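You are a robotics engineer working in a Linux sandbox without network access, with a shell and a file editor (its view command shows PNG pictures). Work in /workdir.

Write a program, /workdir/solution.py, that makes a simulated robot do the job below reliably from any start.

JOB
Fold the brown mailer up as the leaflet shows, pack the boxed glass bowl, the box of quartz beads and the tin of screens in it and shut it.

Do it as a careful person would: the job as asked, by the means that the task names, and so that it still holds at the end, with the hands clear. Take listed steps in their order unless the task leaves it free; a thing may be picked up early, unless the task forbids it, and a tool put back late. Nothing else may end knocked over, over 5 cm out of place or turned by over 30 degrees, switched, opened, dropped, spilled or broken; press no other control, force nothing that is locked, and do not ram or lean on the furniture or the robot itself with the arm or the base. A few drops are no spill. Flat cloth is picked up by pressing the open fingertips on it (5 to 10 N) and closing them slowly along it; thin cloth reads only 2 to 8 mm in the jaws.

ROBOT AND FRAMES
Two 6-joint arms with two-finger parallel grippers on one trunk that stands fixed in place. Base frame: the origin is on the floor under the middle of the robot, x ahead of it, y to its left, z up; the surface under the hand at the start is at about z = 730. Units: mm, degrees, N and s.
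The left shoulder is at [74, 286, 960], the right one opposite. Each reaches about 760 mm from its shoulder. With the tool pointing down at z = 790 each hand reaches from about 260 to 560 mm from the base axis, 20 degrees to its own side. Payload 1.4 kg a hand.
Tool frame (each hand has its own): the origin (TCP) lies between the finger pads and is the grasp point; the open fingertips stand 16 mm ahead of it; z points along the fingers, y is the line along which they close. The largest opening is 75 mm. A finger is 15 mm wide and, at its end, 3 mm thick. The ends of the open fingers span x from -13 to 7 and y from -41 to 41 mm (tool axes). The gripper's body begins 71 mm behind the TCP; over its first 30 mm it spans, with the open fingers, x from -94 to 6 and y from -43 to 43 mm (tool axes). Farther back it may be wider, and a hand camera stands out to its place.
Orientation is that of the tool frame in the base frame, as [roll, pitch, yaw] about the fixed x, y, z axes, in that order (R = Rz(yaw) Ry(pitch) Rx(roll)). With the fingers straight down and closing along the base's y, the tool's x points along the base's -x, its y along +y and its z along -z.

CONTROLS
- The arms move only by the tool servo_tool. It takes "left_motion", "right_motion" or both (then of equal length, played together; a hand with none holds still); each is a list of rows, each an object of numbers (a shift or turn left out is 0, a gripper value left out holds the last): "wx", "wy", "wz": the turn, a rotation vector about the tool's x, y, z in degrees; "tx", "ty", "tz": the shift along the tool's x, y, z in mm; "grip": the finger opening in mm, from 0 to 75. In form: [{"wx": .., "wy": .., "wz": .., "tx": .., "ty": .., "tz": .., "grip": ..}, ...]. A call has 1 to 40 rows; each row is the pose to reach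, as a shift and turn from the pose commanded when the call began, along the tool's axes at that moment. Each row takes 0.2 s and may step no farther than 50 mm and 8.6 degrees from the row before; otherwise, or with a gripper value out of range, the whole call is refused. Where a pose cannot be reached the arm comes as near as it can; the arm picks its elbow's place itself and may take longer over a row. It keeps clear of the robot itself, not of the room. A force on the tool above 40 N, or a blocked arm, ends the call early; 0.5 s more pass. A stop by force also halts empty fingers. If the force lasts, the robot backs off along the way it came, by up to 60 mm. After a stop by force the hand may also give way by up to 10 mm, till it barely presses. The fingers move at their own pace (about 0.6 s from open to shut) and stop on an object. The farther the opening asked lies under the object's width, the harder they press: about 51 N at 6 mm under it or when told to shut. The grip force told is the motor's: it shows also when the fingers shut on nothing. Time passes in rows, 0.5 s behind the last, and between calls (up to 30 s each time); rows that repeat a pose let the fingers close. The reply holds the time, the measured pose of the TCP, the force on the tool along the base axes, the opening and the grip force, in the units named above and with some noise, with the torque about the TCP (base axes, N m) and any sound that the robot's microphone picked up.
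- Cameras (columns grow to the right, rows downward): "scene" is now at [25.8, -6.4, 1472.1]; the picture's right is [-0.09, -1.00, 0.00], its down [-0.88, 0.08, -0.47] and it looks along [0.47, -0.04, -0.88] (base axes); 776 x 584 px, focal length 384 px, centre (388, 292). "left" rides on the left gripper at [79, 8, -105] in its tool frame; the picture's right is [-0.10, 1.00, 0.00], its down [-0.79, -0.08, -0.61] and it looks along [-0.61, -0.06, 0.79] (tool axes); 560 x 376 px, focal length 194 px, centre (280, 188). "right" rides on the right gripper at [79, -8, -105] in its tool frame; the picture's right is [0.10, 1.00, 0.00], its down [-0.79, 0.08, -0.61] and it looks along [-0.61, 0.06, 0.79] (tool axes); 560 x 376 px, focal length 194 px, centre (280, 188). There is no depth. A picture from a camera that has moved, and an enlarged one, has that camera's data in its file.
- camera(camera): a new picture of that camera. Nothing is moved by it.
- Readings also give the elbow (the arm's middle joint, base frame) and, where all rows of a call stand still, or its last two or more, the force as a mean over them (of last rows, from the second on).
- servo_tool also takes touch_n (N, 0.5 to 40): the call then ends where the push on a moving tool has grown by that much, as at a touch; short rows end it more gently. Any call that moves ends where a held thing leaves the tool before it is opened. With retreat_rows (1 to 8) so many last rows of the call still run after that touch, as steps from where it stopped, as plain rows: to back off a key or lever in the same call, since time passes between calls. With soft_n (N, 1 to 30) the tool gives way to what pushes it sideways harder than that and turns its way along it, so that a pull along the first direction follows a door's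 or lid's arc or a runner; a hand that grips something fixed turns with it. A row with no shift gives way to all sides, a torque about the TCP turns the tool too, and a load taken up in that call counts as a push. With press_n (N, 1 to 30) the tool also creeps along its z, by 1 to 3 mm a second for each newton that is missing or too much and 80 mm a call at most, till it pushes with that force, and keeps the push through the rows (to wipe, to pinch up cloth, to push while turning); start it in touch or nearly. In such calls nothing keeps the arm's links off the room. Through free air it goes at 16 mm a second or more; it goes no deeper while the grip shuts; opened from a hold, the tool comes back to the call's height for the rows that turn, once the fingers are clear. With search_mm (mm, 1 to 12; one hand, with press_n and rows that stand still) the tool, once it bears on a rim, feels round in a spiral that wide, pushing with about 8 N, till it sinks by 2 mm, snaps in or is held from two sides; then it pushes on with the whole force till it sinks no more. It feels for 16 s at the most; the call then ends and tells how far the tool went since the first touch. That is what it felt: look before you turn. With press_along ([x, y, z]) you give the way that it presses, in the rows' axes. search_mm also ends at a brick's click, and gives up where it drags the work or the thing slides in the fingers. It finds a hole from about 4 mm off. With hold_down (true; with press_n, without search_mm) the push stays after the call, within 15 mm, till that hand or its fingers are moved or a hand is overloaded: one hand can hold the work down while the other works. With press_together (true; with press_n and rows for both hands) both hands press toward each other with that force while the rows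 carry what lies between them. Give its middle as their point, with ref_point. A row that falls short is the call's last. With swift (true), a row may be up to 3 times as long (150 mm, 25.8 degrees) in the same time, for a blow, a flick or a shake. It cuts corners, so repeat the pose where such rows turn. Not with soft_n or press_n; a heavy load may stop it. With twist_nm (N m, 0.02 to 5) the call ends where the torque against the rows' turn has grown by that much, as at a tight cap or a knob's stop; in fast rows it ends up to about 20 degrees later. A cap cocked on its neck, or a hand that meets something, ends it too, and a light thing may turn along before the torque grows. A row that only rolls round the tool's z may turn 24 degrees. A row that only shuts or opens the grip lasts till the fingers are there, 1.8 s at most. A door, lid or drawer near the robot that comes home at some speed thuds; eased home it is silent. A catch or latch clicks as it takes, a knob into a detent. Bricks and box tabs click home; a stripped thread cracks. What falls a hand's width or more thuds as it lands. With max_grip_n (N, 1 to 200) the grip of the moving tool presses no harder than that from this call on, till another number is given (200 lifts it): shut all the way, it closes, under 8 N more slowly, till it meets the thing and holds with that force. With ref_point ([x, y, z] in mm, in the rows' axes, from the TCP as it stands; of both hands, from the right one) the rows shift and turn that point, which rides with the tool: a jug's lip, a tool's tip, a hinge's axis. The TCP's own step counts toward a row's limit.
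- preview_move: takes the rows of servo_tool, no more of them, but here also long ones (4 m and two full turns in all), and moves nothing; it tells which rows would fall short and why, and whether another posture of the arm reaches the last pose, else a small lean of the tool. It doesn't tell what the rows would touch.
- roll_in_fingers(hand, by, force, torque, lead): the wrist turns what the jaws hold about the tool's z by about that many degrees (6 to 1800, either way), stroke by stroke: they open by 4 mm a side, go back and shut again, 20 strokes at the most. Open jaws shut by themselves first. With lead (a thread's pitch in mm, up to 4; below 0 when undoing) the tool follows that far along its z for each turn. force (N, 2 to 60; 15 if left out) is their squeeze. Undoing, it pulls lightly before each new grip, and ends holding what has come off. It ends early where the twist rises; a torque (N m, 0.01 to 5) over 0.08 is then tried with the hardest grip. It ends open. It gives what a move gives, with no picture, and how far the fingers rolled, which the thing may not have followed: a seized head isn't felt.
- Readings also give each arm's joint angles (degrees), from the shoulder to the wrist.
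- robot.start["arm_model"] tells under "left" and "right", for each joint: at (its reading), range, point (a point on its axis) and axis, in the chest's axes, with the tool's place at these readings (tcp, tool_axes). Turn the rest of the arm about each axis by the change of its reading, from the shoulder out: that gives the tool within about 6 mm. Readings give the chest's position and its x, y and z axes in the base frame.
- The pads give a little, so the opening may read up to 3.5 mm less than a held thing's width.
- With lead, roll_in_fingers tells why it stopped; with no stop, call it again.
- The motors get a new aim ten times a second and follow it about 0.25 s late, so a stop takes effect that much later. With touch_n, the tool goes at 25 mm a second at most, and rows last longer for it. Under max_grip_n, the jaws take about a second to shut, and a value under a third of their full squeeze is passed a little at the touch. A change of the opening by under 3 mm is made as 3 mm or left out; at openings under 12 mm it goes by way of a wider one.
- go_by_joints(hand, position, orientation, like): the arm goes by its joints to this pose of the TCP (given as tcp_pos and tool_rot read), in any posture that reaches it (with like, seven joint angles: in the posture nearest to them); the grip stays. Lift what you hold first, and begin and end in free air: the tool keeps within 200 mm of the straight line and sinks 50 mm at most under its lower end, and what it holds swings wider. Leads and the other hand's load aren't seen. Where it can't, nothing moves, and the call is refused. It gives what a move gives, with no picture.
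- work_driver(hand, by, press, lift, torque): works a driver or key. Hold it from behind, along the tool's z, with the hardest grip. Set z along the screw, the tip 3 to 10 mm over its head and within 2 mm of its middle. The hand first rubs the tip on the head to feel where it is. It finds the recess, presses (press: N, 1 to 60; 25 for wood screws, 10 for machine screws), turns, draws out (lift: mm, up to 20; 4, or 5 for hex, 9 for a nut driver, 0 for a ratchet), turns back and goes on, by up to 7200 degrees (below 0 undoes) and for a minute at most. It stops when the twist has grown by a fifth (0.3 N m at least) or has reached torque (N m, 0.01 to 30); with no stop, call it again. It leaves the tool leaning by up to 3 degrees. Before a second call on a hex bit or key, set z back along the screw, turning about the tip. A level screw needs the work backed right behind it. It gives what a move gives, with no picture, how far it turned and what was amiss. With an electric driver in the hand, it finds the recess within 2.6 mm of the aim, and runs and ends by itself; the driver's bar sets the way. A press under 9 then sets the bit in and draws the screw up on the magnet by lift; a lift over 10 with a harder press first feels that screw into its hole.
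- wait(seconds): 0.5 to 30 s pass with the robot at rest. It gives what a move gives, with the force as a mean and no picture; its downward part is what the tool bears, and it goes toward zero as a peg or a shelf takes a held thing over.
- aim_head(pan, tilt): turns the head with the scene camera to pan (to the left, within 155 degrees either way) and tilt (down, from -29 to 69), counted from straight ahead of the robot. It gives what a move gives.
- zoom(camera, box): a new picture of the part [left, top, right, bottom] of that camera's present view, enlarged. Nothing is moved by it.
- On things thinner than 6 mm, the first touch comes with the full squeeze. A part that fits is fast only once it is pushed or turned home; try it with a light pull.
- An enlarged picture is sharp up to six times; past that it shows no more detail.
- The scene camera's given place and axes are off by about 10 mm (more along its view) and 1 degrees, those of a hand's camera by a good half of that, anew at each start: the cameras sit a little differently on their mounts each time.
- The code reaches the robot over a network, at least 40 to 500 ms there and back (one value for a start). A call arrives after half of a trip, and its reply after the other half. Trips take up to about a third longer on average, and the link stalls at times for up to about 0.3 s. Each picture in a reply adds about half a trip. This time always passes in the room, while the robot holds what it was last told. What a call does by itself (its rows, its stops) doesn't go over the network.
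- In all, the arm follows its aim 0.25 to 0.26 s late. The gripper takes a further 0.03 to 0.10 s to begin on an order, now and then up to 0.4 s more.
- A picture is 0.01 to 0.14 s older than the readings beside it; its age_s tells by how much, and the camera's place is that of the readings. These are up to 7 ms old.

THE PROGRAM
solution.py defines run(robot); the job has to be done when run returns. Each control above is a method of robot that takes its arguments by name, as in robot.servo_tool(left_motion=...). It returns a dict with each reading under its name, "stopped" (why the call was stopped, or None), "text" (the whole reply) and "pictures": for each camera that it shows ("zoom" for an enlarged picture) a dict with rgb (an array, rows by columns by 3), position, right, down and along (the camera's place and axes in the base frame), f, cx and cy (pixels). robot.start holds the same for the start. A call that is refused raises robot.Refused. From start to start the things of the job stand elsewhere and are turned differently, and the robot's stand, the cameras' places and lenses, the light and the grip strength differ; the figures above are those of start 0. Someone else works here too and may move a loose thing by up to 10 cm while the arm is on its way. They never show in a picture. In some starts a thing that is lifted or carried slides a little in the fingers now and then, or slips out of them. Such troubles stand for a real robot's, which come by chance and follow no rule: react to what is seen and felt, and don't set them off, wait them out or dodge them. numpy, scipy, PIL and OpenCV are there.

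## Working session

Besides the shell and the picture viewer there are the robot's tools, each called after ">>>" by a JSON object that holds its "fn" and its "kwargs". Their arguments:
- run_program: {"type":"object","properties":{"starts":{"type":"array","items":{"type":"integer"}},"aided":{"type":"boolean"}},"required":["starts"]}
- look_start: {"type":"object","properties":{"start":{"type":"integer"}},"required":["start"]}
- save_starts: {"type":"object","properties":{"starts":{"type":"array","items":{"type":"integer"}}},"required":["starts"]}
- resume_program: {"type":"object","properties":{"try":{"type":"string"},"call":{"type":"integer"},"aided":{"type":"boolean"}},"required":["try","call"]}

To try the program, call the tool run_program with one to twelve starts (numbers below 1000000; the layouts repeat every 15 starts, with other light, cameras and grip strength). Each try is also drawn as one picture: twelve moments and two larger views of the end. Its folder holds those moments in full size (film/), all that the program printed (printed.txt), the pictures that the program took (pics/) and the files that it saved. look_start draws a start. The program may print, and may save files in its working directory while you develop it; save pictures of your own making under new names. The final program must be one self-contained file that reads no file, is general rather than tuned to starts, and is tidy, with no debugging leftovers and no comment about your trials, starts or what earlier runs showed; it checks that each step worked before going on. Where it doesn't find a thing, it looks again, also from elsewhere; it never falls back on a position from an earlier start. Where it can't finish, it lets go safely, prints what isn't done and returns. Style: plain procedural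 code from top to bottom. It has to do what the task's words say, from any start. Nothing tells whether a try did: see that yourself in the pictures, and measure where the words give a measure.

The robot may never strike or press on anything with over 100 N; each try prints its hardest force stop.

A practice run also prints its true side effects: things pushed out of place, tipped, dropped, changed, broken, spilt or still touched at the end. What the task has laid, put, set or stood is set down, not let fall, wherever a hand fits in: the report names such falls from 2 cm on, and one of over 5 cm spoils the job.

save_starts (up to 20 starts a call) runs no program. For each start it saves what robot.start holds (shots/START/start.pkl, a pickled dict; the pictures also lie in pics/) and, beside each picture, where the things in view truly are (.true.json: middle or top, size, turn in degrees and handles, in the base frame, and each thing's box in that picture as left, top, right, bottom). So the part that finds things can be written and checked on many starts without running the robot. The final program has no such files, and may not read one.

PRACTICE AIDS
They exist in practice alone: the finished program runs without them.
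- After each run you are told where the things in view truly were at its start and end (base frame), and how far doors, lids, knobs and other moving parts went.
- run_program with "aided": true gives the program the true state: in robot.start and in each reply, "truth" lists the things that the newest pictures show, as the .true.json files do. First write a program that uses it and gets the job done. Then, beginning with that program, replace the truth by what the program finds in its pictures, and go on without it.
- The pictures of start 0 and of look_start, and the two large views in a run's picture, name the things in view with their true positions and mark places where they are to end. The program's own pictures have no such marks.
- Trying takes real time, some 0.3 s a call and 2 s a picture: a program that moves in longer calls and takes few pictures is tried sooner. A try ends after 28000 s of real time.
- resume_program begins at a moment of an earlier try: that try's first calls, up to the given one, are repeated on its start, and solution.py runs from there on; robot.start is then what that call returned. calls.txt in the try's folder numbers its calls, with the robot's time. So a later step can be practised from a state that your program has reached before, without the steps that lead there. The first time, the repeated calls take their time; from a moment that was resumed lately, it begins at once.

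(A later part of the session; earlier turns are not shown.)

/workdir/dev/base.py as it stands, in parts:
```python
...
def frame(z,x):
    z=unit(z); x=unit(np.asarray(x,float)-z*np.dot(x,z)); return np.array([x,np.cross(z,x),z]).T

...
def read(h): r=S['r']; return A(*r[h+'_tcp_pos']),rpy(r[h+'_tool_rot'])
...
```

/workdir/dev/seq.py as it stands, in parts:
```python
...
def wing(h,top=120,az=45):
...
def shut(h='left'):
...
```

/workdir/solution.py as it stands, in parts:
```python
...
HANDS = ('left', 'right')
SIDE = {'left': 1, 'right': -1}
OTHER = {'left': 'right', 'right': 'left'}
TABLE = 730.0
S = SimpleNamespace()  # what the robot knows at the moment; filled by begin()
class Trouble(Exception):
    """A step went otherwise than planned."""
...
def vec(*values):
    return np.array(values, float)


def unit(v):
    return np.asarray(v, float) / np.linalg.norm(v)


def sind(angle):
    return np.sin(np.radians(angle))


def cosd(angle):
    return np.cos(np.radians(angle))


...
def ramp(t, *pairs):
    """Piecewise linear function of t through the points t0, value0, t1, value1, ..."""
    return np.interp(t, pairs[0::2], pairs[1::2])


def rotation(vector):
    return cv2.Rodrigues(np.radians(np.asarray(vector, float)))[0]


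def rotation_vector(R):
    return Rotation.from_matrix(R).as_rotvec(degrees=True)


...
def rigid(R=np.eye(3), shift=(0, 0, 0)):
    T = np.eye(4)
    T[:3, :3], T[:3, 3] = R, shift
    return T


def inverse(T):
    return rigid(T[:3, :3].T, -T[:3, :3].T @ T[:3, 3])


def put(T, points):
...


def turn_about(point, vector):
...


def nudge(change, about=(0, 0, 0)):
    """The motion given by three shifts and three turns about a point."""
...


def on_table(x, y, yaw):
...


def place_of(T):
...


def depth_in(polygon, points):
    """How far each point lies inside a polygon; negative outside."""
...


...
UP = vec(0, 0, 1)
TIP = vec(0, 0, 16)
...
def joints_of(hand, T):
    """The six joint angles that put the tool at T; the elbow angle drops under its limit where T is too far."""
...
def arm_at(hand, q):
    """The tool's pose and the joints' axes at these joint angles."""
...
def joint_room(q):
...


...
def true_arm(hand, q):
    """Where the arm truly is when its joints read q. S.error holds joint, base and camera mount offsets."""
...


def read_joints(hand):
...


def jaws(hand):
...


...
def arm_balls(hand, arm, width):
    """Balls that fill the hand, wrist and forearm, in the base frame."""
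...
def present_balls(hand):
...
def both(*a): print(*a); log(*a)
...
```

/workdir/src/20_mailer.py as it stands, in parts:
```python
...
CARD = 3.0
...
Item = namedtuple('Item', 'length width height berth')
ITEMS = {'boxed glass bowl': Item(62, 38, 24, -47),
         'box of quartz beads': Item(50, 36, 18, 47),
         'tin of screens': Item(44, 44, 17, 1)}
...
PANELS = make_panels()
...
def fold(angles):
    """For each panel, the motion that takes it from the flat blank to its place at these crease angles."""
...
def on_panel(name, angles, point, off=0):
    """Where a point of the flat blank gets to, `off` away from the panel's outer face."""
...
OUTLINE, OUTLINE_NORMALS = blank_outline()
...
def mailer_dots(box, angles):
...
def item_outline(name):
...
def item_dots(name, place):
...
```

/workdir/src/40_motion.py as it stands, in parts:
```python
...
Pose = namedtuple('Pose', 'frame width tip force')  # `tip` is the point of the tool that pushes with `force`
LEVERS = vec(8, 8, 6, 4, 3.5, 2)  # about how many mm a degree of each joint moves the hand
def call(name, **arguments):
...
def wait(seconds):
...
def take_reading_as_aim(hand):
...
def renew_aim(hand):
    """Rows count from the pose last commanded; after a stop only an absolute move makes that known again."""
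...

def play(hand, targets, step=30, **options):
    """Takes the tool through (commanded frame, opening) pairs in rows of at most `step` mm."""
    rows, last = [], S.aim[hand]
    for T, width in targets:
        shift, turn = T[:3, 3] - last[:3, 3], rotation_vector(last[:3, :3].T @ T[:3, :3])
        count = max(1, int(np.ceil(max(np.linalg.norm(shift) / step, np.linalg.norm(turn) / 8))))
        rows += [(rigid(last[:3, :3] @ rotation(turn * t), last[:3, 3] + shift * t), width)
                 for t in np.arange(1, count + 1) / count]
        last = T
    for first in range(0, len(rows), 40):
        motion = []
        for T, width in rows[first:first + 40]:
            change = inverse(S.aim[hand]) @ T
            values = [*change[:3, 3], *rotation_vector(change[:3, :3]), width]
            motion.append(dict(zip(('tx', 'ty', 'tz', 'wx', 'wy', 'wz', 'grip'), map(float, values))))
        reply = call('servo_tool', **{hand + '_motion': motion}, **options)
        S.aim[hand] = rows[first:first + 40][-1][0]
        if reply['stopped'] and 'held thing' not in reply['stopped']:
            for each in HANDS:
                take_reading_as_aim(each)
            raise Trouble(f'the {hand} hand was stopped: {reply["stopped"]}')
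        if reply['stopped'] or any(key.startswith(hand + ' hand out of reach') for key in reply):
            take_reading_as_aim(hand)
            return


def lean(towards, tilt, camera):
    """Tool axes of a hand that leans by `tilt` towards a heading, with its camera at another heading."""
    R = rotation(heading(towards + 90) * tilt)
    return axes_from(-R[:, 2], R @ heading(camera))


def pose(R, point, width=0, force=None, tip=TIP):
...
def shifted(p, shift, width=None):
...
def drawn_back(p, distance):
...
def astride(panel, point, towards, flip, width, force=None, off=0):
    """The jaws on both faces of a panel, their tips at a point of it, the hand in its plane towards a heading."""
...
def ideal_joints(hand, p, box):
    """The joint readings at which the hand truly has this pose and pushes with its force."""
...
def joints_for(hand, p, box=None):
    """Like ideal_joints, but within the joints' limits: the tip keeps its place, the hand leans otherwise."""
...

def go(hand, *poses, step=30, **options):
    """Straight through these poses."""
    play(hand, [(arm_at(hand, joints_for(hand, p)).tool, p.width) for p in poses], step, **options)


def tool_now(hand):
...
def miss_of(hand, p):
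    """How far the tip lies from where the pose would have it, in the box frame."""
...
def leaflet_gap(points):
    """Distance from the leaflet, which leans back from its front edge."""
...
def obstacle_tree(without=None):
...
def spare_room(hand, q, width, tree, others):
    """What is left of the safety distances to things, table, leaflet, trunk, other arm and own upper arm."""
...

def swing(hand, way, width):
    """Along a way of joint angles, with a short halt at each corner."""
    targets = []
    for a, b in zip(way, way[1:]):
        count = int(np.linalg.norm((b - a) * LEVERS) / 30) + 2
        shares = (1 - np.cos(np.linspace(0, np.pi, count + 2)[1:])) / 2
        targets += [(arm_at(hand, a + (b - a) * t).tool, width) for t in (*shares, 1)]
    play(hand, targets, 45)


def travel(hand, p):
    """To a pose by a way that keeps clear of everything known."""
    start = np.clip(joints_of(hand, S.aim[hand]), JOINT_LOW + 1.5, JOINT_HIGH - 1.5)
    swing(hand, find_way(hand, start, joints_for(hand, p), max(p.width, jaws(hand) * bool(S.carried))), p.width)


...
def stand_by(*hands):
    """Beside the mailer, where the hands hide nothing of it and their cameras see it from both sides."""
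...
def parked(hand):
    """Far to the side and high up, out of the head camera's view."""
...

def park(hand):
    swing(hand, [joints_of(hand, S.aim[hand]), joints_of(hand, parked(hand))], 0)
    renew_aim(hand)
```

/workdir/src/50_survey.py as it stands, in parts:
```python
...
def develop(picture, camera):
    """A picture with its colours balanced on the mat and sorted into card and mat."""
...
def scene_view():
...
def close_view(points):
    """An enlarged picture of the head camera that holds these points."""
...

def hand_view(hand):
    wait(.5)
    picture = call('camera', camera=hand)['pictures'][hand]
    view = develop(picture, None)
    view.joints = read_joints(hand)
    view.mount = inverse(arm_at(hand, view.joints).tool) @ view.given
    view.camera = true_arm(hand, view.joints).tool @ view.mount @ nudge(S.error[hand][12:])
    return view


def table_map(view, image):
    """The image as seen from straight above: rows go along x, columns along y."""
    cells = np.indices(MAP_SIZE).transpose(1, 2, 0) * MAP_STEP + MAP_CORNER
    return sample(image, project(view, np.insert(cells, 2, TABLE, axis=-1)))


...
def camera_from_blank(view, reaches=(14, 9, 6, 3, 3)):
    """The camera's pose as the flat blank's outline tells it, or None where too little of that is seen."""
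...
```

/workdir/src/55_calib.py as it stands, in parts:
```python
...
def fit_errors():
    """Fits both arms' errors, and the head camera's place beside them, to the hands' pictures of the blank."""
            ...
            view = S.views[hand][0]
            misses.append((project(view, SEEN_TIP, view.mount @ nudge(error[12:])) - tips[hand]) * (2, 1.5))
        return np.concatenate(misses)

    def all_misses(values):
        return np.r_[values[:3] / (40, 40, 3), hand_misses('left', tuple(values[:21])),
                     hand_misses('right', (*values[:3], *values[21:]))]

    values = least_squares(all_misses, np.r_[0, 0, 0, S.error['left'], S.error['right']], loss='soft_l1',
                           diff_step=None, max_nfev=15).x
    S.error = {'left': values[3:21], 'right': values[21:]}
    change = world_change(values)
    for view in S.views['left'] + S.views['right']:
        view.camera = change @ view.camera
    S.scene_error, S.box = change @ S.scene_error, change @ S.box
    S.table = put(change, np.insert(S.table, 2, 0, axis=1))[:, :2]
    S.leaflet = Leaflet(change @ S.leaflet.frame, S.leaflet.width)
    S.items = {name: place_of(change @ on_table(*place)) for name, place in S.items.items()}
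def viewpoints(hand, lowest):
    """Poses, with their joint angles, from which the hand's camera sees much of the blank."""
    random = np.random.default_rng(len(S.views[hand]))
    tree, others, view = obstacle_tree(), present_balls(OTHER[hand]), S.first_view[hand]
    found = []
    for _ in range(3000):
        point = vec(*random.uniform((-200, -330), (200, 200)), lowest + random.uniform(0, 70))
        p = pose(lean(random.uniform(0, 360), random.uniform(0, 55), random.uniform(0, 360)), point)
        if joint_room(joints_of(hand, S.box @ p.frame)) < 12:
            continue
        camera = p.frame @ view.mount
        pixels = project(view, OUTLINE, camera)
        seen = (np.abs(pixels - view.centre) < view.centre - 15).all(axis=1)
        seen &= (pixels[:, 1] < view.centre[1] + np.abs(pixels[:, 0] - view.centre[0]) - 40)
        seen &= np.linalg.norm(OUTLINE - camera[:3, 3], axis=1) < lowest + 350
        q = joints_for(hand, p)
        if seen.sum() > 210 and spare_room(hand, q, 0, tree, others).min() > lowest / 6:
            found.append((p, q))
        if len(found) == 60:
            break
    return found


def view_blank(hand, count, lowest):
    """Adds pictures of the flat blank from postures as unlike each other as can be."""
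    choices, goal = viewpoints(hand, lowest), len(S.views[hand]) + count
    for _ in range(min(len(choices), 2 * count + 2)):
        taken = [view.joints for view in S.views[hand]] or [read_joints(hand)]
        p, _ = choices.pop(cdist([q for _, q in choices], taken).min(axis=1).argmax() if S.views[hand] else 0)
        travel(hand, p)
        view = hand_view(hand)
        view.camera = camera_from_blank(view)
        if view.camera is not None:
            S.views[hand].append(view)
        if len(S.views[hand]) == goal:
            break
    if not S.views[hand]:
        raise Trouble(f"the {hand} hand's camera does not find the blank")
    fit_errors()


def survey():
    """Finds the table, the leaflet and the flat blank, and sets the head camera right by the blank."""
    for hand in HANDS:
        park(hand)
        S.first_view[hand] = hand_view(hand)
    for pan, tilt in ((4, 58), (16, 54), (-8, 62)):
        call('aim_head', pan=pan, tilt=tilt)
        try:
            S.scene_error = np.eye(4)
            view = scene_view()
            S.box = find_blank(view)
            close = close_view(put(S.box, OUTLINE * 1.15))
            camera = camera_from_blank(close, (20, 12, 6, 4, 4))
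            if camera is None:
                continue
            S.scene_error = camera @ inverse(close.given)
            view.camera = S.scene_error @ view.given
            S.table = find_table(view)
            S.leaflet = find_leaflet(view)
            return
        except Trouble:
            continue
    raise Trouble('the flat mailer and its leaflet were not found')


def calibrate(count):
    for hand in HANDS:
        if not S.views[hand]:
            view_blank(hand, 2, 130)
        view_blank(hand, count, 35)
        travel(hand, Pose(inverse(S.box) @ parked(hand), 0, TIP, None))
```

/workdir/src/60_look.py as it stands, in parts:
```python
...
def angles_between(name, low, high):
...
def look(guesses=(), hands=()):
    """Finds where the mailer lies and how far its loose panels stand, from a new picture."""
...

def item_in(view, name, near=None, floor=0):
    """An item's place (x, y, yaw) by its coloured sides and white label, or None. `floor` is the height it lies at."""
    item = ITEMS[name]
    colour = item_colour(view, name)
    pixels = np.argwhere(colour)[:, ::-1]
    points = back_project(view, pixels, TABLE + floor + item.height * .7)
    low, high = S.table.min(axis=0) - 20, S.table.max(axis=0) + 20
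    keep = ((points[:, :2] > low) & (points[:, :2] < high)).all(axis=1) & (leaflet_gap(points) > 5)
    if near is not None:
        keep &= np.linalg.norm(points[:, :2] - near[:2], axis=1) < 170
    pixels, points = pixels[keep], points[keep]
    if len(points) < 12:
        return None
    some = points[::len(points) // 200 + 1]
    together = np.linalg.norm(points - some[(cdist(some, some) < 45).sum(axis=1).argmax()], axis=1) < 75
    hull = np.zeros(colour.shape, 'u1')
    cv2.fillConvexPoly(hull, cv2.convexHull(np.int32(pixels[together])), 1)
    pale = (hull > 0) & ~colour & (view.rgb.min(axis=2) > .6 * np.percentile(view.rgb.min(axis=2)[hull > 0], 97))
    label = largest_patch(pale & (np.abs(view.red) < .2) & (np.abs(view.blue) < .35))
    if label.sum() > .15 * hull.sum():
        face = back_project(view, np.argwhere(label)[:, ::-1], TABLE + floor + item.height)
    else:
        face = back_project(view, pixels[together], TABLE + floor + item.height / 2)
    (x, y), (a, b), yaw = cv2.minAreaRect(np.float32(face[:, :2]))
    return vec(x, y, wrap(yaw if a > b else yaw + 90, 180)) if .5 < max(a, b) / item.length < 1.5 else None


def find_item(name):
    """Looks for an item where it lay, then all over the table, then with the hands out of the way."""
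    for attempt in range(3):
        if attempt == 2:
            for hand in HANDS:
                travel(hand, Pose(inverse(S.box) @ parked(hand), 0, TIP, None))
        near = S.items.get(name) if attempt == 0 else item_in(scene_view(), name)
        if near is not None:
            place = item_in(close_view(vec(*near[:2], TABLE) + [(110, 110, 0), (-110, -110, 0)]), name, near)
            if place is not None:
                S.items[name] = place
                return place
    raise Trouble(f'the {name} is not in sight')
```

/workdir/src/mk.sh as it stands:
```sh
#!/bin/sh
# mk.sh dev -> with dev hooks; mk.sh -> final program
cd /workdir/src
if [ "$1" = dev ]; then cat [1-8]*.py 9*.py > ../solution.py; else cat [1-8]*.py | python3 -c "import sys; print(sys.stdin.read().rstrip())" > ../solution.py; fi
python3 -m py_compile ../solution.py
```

View /tmp/a.png

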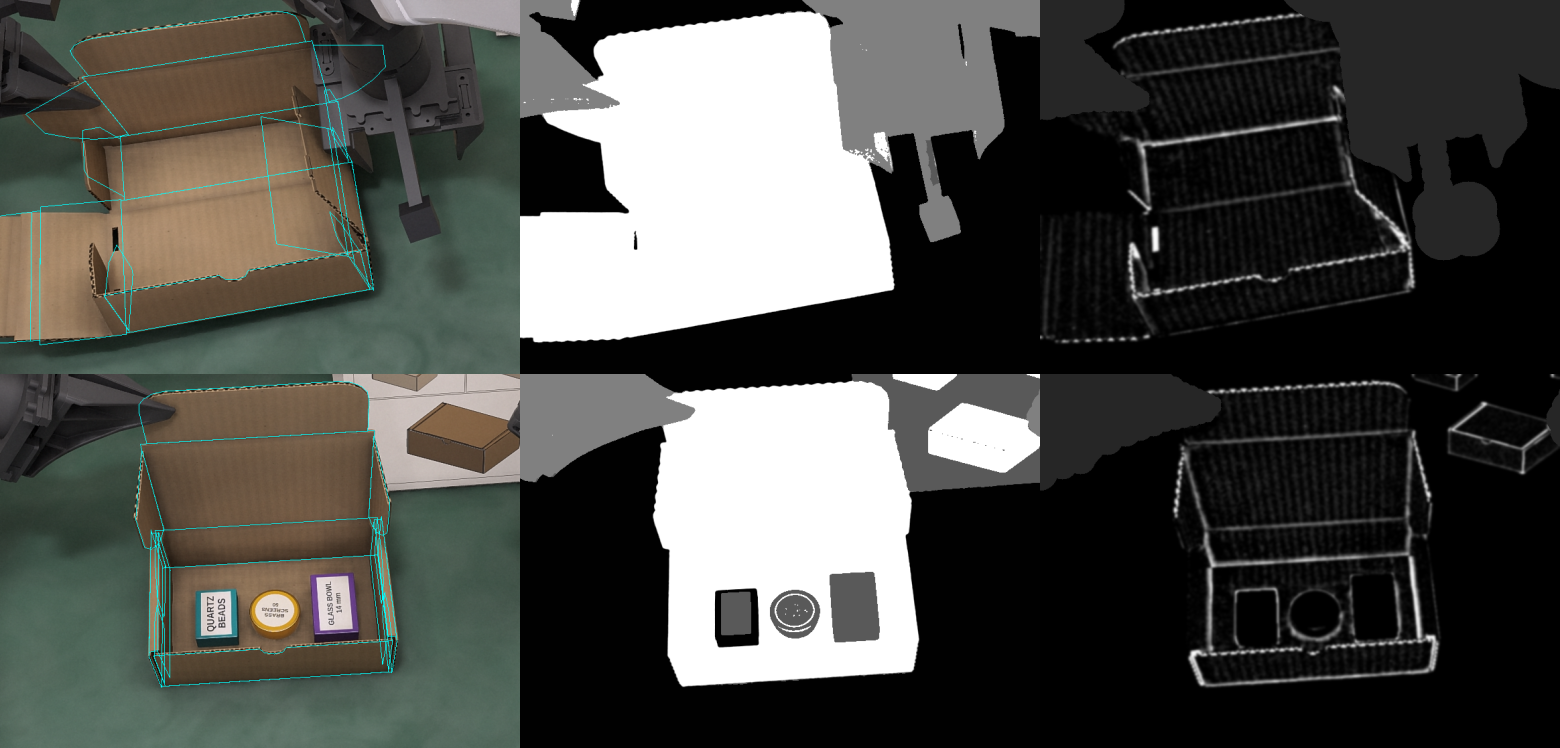

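```bash
cd /workdir/src; python3 - <<'E'
s=open('40_motion.py').read()
a=s.index("def play("); b=s.index("def lean(")
s=s[:a]+'''def between(a, b, share):
    turn = rotation_vector(a[:3, :3].T @ b[:3, :3])
    return rigid(a[:3, :3] @ rotation(turn * share), a[:3, 3] + (b[:3, 3] - a[:3, 3]) * share)


def row_for(hand, T, width):
    change = inverse(S.aim[hand]) @ T
    values = [*change[:3, 3], *rotation_vector(change[:3, :3]), width]
    return dict(zip(('tx', 'ty', 'tz', 'wx', 'wy', 'wz', 'grip'), map(float, values)))


def play(paths, step=30, **options):
    """Takes one or both tools through their (commanded frame, opening) pairs, in rows of at most `step` mm."""
    rows, last = [], dict(S.aim)
    for stops in zip(*paths.values()):
        changes = [inverse(last[hand]) @ T for hand, (T, _) in zip(paths, stops)]
        count = int(max(max(np.linalg.norm(change[:3, 3]) / step, np.linalg.norm(rotation_vector(change[:3, :3])) / 8.2)
                        for change in changes)) + 1
        rows += [{hand: (between(last[hand], T, (i + 1) / count), width) for hand, (T, width) in zip(paths, stops)}
                 for i in range(count)]
        last.update({hand: T for hand, (T, _) in zip(paths, stops)})
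    for first in range(0, len(rows), 40):
        batch = rows[first:first + 40]
        motions = {hand + '_motion': [row_for(hand, *row[hand]) for row in batch] for hand in paths}
        reply = call('servo_tool', **motions, **options)
        S.aim.update({hand: batch[-1][hand][0] for hand in paths})
        if reply['stopped'] and 'held thing' not in reply['stopped']:
            for hand in HANDS:
                take_reading_as_aim(hand)
            raise Trouble(f'the arm was stopped: {reply["stopped"]}')
        if reply['stopped'] or any('hand out of reach' in key for key in reply):
            for hand in paths:
                take_reading_as_aim(hand)
            return


'''+s[b:]
s=s.replace('''    play(hand, [(arm_at(hand, joints_for(hand, p)).tool, p.width) for p in poses], step, **options)''','''    play({hand: [command_for(hand, p) for p in poses]}, step, **options)''')
s=s.replace('''def go(hand''','''def command_for(hand, p, box=None):
    return arm_at(hand, joints_for(hand, p, box)).tool, p.width


def go(hand''')
a=s.index("def swing("); b=s.index("def travel(")
s=s[:a]+'''def swing(hand, way, width):
    """Along a way of joint angles, slowing down at each corner."""
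    targets = []
    for a, b in zip(way, way[1:]):
        count = int(max(np.linalg.norm((b - a) * LEVERS) / 48, np.abs(b - a).max() / 7)) + 1
        shares = np.r_[np.arange(.5, count), count - .15, count] / count
        targets += [(arm_at(hand, a + (b - a) * share).tool, width) for share in shares]
    play({hand: targets}, 48)


'''+s[b:]
s=s.replace('''def park(hand):
    swing(hand, [joints_of(hand, S.aim[hand]), joints_of(hand, parked(hand))], 0)
    renew_aim(hand)
''','''def park(hand):
    travel(hand, Pose(inverse(S.box) @ parked(hand), 0, TIP, None))
''')
open('40_motion.py','w').write(s)
s=open('55_calib.py').read()
s=s.replace("""        park(hand)
        S.first_view[hand] = hand_view(hand)
""","""        swing(hand, [read_joints(hand), joints_of(hand, parked(hand))], 0)
        renew_aim(hand)
""")
s=s.replace("""        travel(hand, Pose(inverse(S.box) @ parked(hand), 0, TIP, None))
""","""        stand_by(hand)
""")
s=s.replace("loss='soft_l1',\n                           diff_step=None, max_nfev=15).x","loss='soft_l1',\n                           max_nfev=10).x")
a=s.index("def view_blank"); b=s.index("def survey")
s=s[:a]+'''def view_blank(hand, count, lowest):
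    """Adds pictures of the flat blank from postures as unlike each other as can be."""
    choices, goal = viewpoints(hand, lowest), len(S.views[hand]) + count
    for _ in range(3):
        taken, tour = [view.joints for view in S.views[hand]], []
        while choices and len(taken) < goal:
            distances = cdist([q for _, q in choices], taken or [read_joints(hand)]).min(axis=1)
            tour.append(choices.pop(distances.argmax() if taken else distances.argmin()))
            taken.append(tour[-1][1])
        while tour:
            travel(hand, tour.pop(cdist([q for _, q in tour], [read_joints(hand)]).argmin())[0])
            view = hand_view(hand)
            view.camera = camera_from_blank(view)
            if view.camera is not None:
                S.views[hand].append(view)
    if not S.views[hand]:
        raise Trouble(f"the {hand} hand's camera does not find the blank")
    fit_errors()


'''+s[b:]
s=s.replace("view_blank(hand, 2, 130)","view_blank(hand, 1, 130)")
s=s.replace("""    tree, others, view = obstacle_tree(), present_balls(OTHER[hand]), S.first_view[hand]
""","""    tree, others, view = obstacle_tree(), present_balls(OTHER[hand]), S.start_view[hand]
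""")
s=s.replace("        if len(found) == 60:","        if len(found) == 40:")
s=s.replace("""    found = []
    for _ in range(3000):""","""    found = []
    for _ in range(4000):""")
open('55_calib.py','w').write(s)
s=open('50_survey.py').read()
a=s.index("def hand_view"); b=s.index("def table_map")
s=s[:a]+'''def hand_picture(hand, picture):
    view = develop(picture, None)
    view.joints = read_joints(hand)
    view.mount = inverse(arm_at(hand, view.joints).tool) @ view.given
    view.camera = true_arm(hand, view.joints).tool @ view.mount @ nudge(S.error[hand][12:])
    return view


def hand_view(hand):
    wait(.5)
    return hand_picture(hand, call('camera', camera=hand)['pictures'][hand])


'''+s[b:]
open('50_survey.py','w').write(s)
s=open('60_look.py').read()
s=s.replace("def item_in(view, name, near=None, floor=0):","def item_in(view, name, near=None):").replace(" `floor` is the height it lies at.","").replace("TABLE + floor + ","TABLE + ")
s=s.replace("""                travel(hand, Pose(inverse(S.box) @ parked(hand), 0, TIP, None))
        near = S.items.get(name) if attempt == 0 else item_in(scene_view(), name)""","""                park(hand)
        near = S.items.get(name) if attempt == 0 else item_in(table_view(), name)""")
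s=s.replace("def find_item(name):",'''def table_view():
    return close_view(np.insert(S.table, 2, TABLE, axis=1))


def find_item(name):''')
open('60_look.py','w').write(s)
E
cat > 70_steps.py <<'E'
# ---------------------------------------------------------------------------------------------- holds and grips

def fingertip(point, towards, tilt, camera):
    """Shut fingers with their lowest corner at a point."""
    R = lean(towards, tilt, camera)
    return pose(R, point, tip=vec(.5 - 5 * np.clip(R[2, 0] * 10, -1, 1), -2 * np.clip(R[2, 1] * 10, -1, 1), 16))


def pushing(p, *force):
    return p._replace(force=vec(*force))


def hold_down(hand, p, weight):
    travel(hand, shifted(p, (0, 0, 67)))
    go(hand, shifted(p, (0, 0, 9)), p)
    go(hand, pushing(p, 0, 0, -weight), step=5)


def lift_off(hand, p, height=67):
    go(hand, shifted(p, (0, 0, 2)), shifted(p, (0, 0, 7)), step=6)
    go(hand, shifted(p, (0, 0, height)))


def floor_hold(hand, y):
    s = SIDE[hand]
    return fingertip((-10, s * y, CARD), s * 122, 24, s * 92)


def check_grip(hand, what):
    if jaws(hand) < .8:
        raise Trouble(f'the {hand} hand missed the {what}')


def lid_grip(back, width, hand_angle=None, tipped=np.eye(4)):
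    """The left hand on the lid's left edge, with the back wall at an angle."""
    R = astride(fold({'back': hand_angle or back})['lid'], (0, 0), 40, -1, width).frame[:3, :3]
    return pose(tipped[:3, :3] @ R, put(tipped, on_panel('lid', {'back': back}, (205, 84), -CARD / 2)), width)


def take_lid(back):
    now = S.angles['back']
    back = max(back, now)
    travel('left', shifted(lid_grip(now, 50, back), (0, 70, 20)))
    go('left', lid_grip(now, 50, back))
    go('left', lid_grip(now, 30, back), lid_grip(back - 2, 20, back), *[lid_grip(back, 0)] * 3, step=8)
    check_grip('left', 'lid')
    return back


def leave_lid(back):
    go('left', *[lid_grip(back, width, max(back, 86)) for width in (0, 20, 45, 45)])
    go('left', shifted(lid_grip(back, 45, max(back, 86)), (0, 70, 20)))


def wall_grip(hand, width, rise=0):
    """The jaws over a side wall from above."""
    return pose(lean(180, 16, 180), (-28, SIDE[hand] * 94.7, 24 + rise), width)


def tuck_grip(hand, tuck, width):
    s = SIDE[hand]
    return astride(fold({**S.angles, 'tuck': tuck})['tuck'], (279, s * 60), s * 55, -s, width)


def take_tuck(hand):
    p = tuck_grip(hand, S.angles['tuck'], 40)
    travel(hand, drawn_back(p, 62))
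    go(hand, p)
    go(hand, *[p._replace(width=0)] * 3)
    check_grip(hand, 'tuck flap')


def leave_tuck(hand, tuck):
    p = tuck_grip(hand, tuck, 30)
    go(hand, p, p, p, drawn_back(p, 60))


# ---------------------------------------------------------------------------------------------- placing the mailer

def places_between(start, goal, count):
    return [on_table(*place) for place in np.linspace(start, goal, count)]


def working_place(y):
    """The mailer square to the robot, on the table and short of the leaflet."""
    def cost(x):
        box = on_table(x, y, 0)
        overhang = 14 - depth_in(S.table, put(box, [(-75, 0, 0)]))[0]
        crowding = 45 - leaflet_gap(mailer_dots(box, {'back': 78, 'left outer': 90, 'right outer': 90})[::9]).min()
        return abs(x - 400) + 9 * max(0, overhang) + 3 * max(0, crowding)

    return vec(min(range(370, 451, 5), key=cost), y, 0)


def prising_room(place):
    """Above 0 where both hands can raise the back wall of the blank that lies so."""
    box = on_table(*place)
    pushes = [pushing(wing_push(a), *WING_PUSH * push) for a, push in ((0, 0), (33, 7), (80, 3), (135, 1))]
    return min(leaflet_gap(put(box, OUTLINE[::3])).min() - 12,
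               depth_in(S.table, put(box, [(-28, -70, 0), (235, 120, 0)])).min() - 20,
               min(joint_room(ideal_joints('left', p, box)) for p in pushes) - 5,
               joint_room(ideal_joints('right', BLANK_HOLD, box)) - 7,
               place[0] - 325, place[1] - 95, 2 * (place[2] + 8), 2 * (36 - place[2]))


def prising_place():
    now = place_of(S.box)
    least_gap = min(12, leaflet_gap(put(S.box, OUTLINE)).min() - 3)
    places = [vec(*p) for p in itertools.product(range(340, 451, 10), range(120, 281, 15), {now[2], *range(0, 31, 6)})]
    places.sort(key=lambda p: np.linalg.norm((p - (362, 150, 8)) * (1, .5, 2)) + np.linalg.norm(p - now) / 3
                + 60 * (p[2] != now[2]))
    for wanted in (9, 5, 1):
        for place in places:
            if prising_room(place) > wanted and all(leaflet_gap(put(box, OUTLINE[::3])).min() > least_gap
                                                    for box in places_between(now, place, 8)):
                return place
    raise Trouble('there is no room to raise the back wall')


def slide_presses(hand, spots, width, boxes):
    """Upright fingers on those spots of the blank that the hand can follow over the table."""
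    tree, found = cKDTree([(0, 0, 0)]), []
    for spot in spots:
        if depth_in(S.table, [put(box, (*spot, 0)) for box in boxes]).min() > 12 + width / 2:
            poses = [pose(lean(0, 0, camera), (*spot, CARD), width) for camera in range(0, 360, 20)]
            for p in poses:
                joints = [ideal_joints(hand, p, box) for box in boxes]
                room = min(map(joint_room, joints))
                if room > 4 and all(spare_room(hand, q, width, tree, np.zeros((1, 4)))[2:].min() > 0 for q in joints):
                    found.append((room, p, [arm_balls(hand, true_arm(hand, q), width)[::4] for q in joints]))
    return found


def slide_blank():
    """Presses on the flat blank and slides it: with the left hand to shift it, with both hands to turn it."""
    now, goal = place_of(S.box), prising_place()
    presses, weight = None, 8
    if abs(goal[2] - now[2]) > 3:
        boxes, spots = places_between(now, goal, 3), [(-20, 130), (-20, 195), (-95, 60), (-95, 122), (93, 60)]
        pairs = [(min(np.linalg.norm((a.frame - b.frame)[:, 3]), 270) / 8 + min(room, other, 15), a, b)
                 for room, a, left in slide_presses('left', spots, 0, boxes)
                 for other, b, right in slide_presses('right', np.multiply(spots, (1, -1)), 0, boxes)[::2]
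                 if np.linalg.norm((a.frame - b.frame)[:, 3]) > 170 and min(map(gap_between, left, right)) > 45]
        presses = pairs and dict(zip(HANDS, max(pairs, key=lambda pair: pair[0])[1:]))
    if not presses:
        goal[2], weight = now[2], 12
        choices = slide_presses('left', [(20, 0), (-20, 50), (93, 30)], 75, places_between(now, goal, 3))
        if not choices:
            raise Trouble('the blank is out of reach')
        presses = {'left': max(choices, key=lambda choice: choice[0])[1]}
        park('right')
    for hand, p in presses.items():
        travel(hand, shifted(p, (0, 0, 35)))
        go(hand, shifted(p, (0, 0, 7)), pushing(p, 0, 0, -weight), step=7)
    boxes, paths = places_between(now, goal, 12), {hand: [] for hand in presses}
    for (hand, p), (box, after) in itertools.product(presses.items(), zip(boxes, boxes[1:])):
        way = after[:3, :3].T @ unit(put(after @ p.frame, TIP) - put(box @ p.frame, TIP))
        paths[hand].append(command_for(hand, pushing(p, *weight * (.85 * way - UP)), after))
    play(paths, 7)
    S.box = boxes[-1]
    for hand, p in presses.items():
        go(hand, pushing(p, 0, 0, -weight / 2), shifted(p, (0, 0, 5)), shifted(p, (0, 0, 35)), step=7)


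def carry(goal, back, end_back):
    """Draws the mailer over the table by its lid."""
    boxes = places_between(place_of(S.box), goal, 8)
    play({'left': [command_for('left', pushing(lid_grip(angle, 0), 0, 0, -1.5), box)
                   for angle, box in zip(np.linspace(back, end_back, 8), boxes)]}, 12)
    S.box = boxes[-1]


def move_mailer(goal):
    back = take_lid(76)
    carry(goal, back, back)
    leave_lid(back)


def lies_at(goal):
    return np.linalg.norm((place_of(S.box) - goal) / (20, 24, 7)) < 1


# ---------------------------------------------------------------------------------------------- walls and ears

WING_PUSH = vec(-.945, -.326, 0)  # square to the far edge of the lid's left wing
BLANK_HOLD = fingertip((-28, -70, CARD), -124, 52, -57)


def wing_push(back, gap=0, rise=0):
    """The left fingertips against the far edge of the lid's left wing."""
    point = on_panel('left wing', {'back': back}, (227, 115), -CARD / 2) - WING_PUSH * (2.5 + gap)
    towards = ramp(back, 35, 134, 80, 90)
    return pose(lean(towards, ramp(back, 35, 27, 135, 38), towards), point + UP * (rise - 1.5), tip=vec(7, 0, 16))


def prise_lid():
    """Lifts the lid by friction on its edge until the back wall's crease gives, so that a finger fits under it."""
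    travel('left', wing_push(0, 7, 40))
    go('left', wing_push(0, 7, 8), pushing(wing_push(0, 7), 0, 0, -4), step=12)
    go('right', pushing(BLANK_HOLD, *-3.5 * WING_PUSH - 12 * UP), step=6)
    go('left', pushing(wing_push(0), *7 * WING_PUSH - 3 * UP), step=5)
    for low, high in ((0, 11), (11, 33)):
        go('left', *[pushing(wing_push(a), *7 * WING_PUSH) for a in np.linspace(low, high, 5)[1:]], step=3)
        if miss_of('left', wing_push(high)) @ WING_PUSH > 14:
            go('left', wing_push(high, 0, 10), wing_push(high, 12, 10), wing_push(0, 12, 20))
            return False
    wait(3)
    go('left', *[wing_push(a, ramp(a, 16, 8, 33, 0)) for a in np.linspace(33, 0, 7)[:-1]], wing_push(0, 8, 1))
    return True


def raise_back_wall():
    def push(a):
        return pushing(wing_push(a, 0, -15), *WING_PUSH * ramp(a, 30, 6, 60, 3, 135, 1.3) - UP * ramp(a, 90, 0, 135, 1.3))

    hold_down('right', BLANK_HOLD, 12)
    start = max(6, S.angles['back'] - 9)
    if S.angles['back'] > 9:
        travel('left', shifted(wing_push(start, 12, -12), (10, 50, 15)))
        go('left', wing_push(start, 12, -12))
    if S.angles['back'] > 9 or any(prise_lid() for _ in range(3)):
        go('right', pushing(BLANK_HOLD, 0, 0, -12))
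        go('left', push(start), step=5)
        go('left', *map(push, np.arange(start + 3, 135, 4)), step=10)
        wait(9)
        go('left', *[wing_push(a, 0, -15) for a in range(130, 60, -10)], shifted(wing_push(70, 5), (10, 70, 20)))
        S.angles['back'] = 80
    lift_off('right', BLANK_HOLD)


def break_front_crease(goal):
    """Holds the front wall flat and tips the rest of the mailer over it, so that the wall then stands off the table."""
    def tipping(a):
        return lid_grip(ramp(a, 0, 84, 40, 70), 0, tipped=turn_about(vec(-61.5, 0, CARD / 2), (0, -a, 0)))

    carry(goal, take_lid(76), 84)
    look()
    hold = fingertip((-73, -10, CARD), -125, 45, -110)
    hold_down('right', hold, 12)
    go('left', *[pushing(tipping(a), *rotation((0, -a, 0)) @ (-1, 0, 2.5)) for a in np.linspace(3, 50, 14)], step=7)
    wait(7)
    go('left', tipping(40), tipping(32), tipping(26), step=9)
    lift_off('right', hold, 12)
    go('right', shifted(hold, (-30, -70, 72)))
    go('left', tipping(16), tipping(8), tipping(0), step=9)
    leave_lid(82)
    S.angles['front'] = 18


def raise_front_wall():
    start = S.angles['front']

    def push(a, gap=0, rise=0):
        lap = ramp(a, 20, min(20, 63 * sind(start) - 5), 90, 11)
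        under_edge = on_panel('front', {'front': a}, (-124.3, -62)) + (-2.5 - gap, 0, rise - lap)
        on_face = on_panel('front', {'front': a}, (-111, -62), 1.5 + gap)
        return pose(lean(-118, 34, -85), under_edge + (on_face - under_edge) * ramp(a, 90, 0, 120, 1), tip=vec(7, 0, 16))

    def pressing(a):
        return pushing(push(a), ramp(a, 20, 3, 45, 4, 90, 4, 130, 3, 146, 4), 0,
                       ramp(a, 20, 1.5, 90, 0, 130, -4, 146, -12))

    hold = fingertip((7, -9, CARD), 124, 28, 150)
    travel('right', push(start, 12, 70))
    hold_down('left', hold, 13)
    go('right', push(start, 12, 20), push(start, 12))
    go('right', *map(pressing, np.r_[np.arange(start, 130, 6), 132, 135, 138, 141, 144, 147, 150]), step=4)
    wait(11)
    go('right', *map(push, range(140, 70, -10)), push(75, 10), shifted(push(75, 10), (0, -30, 50)), step=12)
    S.angles['front'] = 85
    stand_by('right')
    lift_off('left', hold)


def fold_ears(hand):
    """Pushes those ears of one side in that still stand out, well past square because they spring back."""
    s, hold = SIDE[hand], floor_hold(OTHER[hand], 20)
    leans = {'front': ((95, 54, 120), (92, 50, 110), (88, 45, 100)), 'back': ((95, 55, 140), (95, 52, 100), (105, 50, 85))}

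    def push(wall, a, gap=0, force=0):
        name = f'{hand} {wall} ear'
        towards, tilt, camera = [np.interp(a, (0, 65, 130), values) for values in zip(*leans[wall])]
        angles = {**S.angles, name: a}
        normal = fold(angles)[name][:3, 2]
        point = on_panel(name, angles, (75 if wall == 'back' else -74, s * ramp(a, 0, 142, 130, 136)), 3)
        return pose(lean(s * towards, tilt, s * camera), point - gap * unit(normal * (1, 1, 0)), force=normal * force)

    hold_down(OTHER[hand], hold, 13)
    for wall in ('front', 'back'):
        start = S.angles[f'{hand} {wall} ear']
        if start < 66:
            travel(hand, shifted(push(wall, start, 15), (0, s * 60, 50)))
            go(hand, push(wall, start, 15))
            go(hand, *[push(wall, a, 0, 2) for a in np.linspace(start, 145, 14)], step=6)
            wait(5)
            go(hand, *[push(wall, a) for a in (125, 105, 85, 65)], push(wall, 55, 7))
            go(hand, shifted(push(wall, 55, 7), (0, s * 70, 50)))
            S.angles[f'{hand} {wall} ear'] = 80
    lift_off(OTHER[hand], hold)


# ---------------------------------------------------------------------------------------------- side walls

def break_side_crease(hand):
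    """Holds one side wall flat and tips the mailer over it by its front wall."""
    s, other, front = SIDE[hand], OTHER[hand], S.angles['front']

    def grip(a, wall, width):
        tipped = turn_about(vec(0, s * 98, CARD / 2), (-s * a, 0, 0))
        point = on_panel('front', {'front': wall}, (-102, -s * 55), -CARD / 2)
        return pose(tipped[:3, :3] @ lean(-s * 90, 44, -s * 90), put(tipped, point), width)

    hold, clear = fingertip((-10, s * 128, CARD), s * 92, 52, s * 160), shifted(grip(0, front, 36), (0, -s * 40, 50))
    hold_down(hand, hold, 11)
    travel(other, clear)
    go(other, grip(0, front, 36))
    go(other, grip(0, front + 3, 20), *[grip(0, 85, 0)] * 3)
    check_grip(other, 'front wall')
    go(other, *[pushing(grip(a, 85, 0), *rotation((-s * a, 0, 0)) @ (0, s, 1.5)) for a in range(3, 37, 3)], step=7)
    wait(5)
    go(other, *[grip(a, 85, 0) for a in (30, 22, 16)], step=9)
    lift_off(hand, hold, 22)
    go(hand, shifted(hold, (0, s * 60, 82)))
    go(other, grip(8, 85, 0), grip(0, 85, 0), grip(0, front + 3, 20), *[grip(0, front, 36)] * 2, step=9)
    go(other, clear)
    S.angles[f'{hand} outer'] = 16


def side_angles(hand, outer, roll):
    return {f'{hand} outer': outer, f'{hand} top': roll / 2, f'{hand} inner': roll / 2}


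def roll_of(hand):
    return S.angles[f'{hand} top'] + S.angles[f'{hand} inner']


def roll_side_wall(hand):
    """Raises the outer wall with one finger and rolls the inner wall over the ears, opening the jaws around both."""
    s, start, rolled = SIDE[hand], S.angles[f'{hand} outer'], roll_of(hand)

    def push(outer, roll, along, width=0, off=3, force=0):
        angles, total = side_angles(hand, outer, roll), outer + roll
        R = lean(s * ramp(total, 20, 90, 90, 125, 150, 155, 200, 180), ramp(total, 15, 45, 90, 27, 150, 19, 200, 16),
                 s * ramp(total, 0, 150, 90, 180))
        point = on_panel(f'{hand} inner', angles, (ramp(total, 30, -10, 80, -28), s * (168.3 + along)), off)
        return pose(R, point, width, fold(angles)[f'{hand} inner'][:3, 2] * force,
                    vec(0, np.sign(-s * R[2 - 1, 1]) * width / 2, 16))

    if rolled < 30:
        travel(hand, push(start + 20, 0, 100))
        go(hand, push(start, 0, 82, 0, 12), push(start, 0, 50, 0, 12), step=12)
        go(hand, *[push(a, 0, ramp(a, 20, 50, 60, 25), 0, 3, 1.5) for a in np.linspace(start, 86, 11)],
           push(86, 8, 45, 10, 4, 1.5), step=6)
        rolled = 10
    else:
        travel(hand, push(start, rolled, 45, 70, 40))
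        go(hand, push(start, rolled, 45, 70, 6), push(91, rolled, 45, 70, 4), step=8)
    go(hand, *[push(91, roll, 45, ramp(roll, 10, 10, 55, 70), ramp(roll, 0, 4, 90, 1), 3)
               for roll in np.arange(rolled, 121, 10)],
       *[push(90, roll, 45, ramp(roll, 120, 70, 140, 45, 155, 32), 0) for roll in (130, 140, 148, 155)], step=5)


def seat_side_wall(hand):
    """Squeezes the double wall flat and presses it down, so that its tabs go into the slots."""
    for _ in range(4):
        go(hand, *[wall_grip(hand, 26, 6)] * 2, *[wall_grip(hand, 0, 8)] * 6, step=5, max_grip_n=200)
        if jaws(hand) < 10.5:
            break
    go(hand, *[wall_grip(hand, 0, 8)] * 5, max_grip_n=6)
    go(hand, *[wall_grip(hand, 0, rise) for rise in (6, 4, 2, 0, -2, -2)])
    go(hand, *[wall_grip(hand, 30, 2)] * 4, max_grip_n=200)
    go(hand, shifted(wall_grip(hand, 30), (-15, 0, 70)))
    S.angles.update(side_angles(hand, 89.5, 180))


def press_side_wall(hand):
    p = pose(lean(180, 15, SIDE[hand] * 100), (-15, SIDE[hand] * 93, 66))
    travel(hand, shifted(p, (-10, 0, 25)))
    go(hand, shifted(p, (0, 0, 6)), step=12)
    go(hand, pushing(p, 0, 0, -8), pushing(p, 0, 0, -20), pushing(p, 0, 0, -20), step=3)
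    go(hand, p, shifted(p, (-20, 0, 34)), step=15)


def close_right_side():
    """The left hand keeps the back wall upright and the mailer down meanwhile."""
    hold = floor_hold('right', 10)
    hold_down('right', hold, 13)
    take_lid(88)
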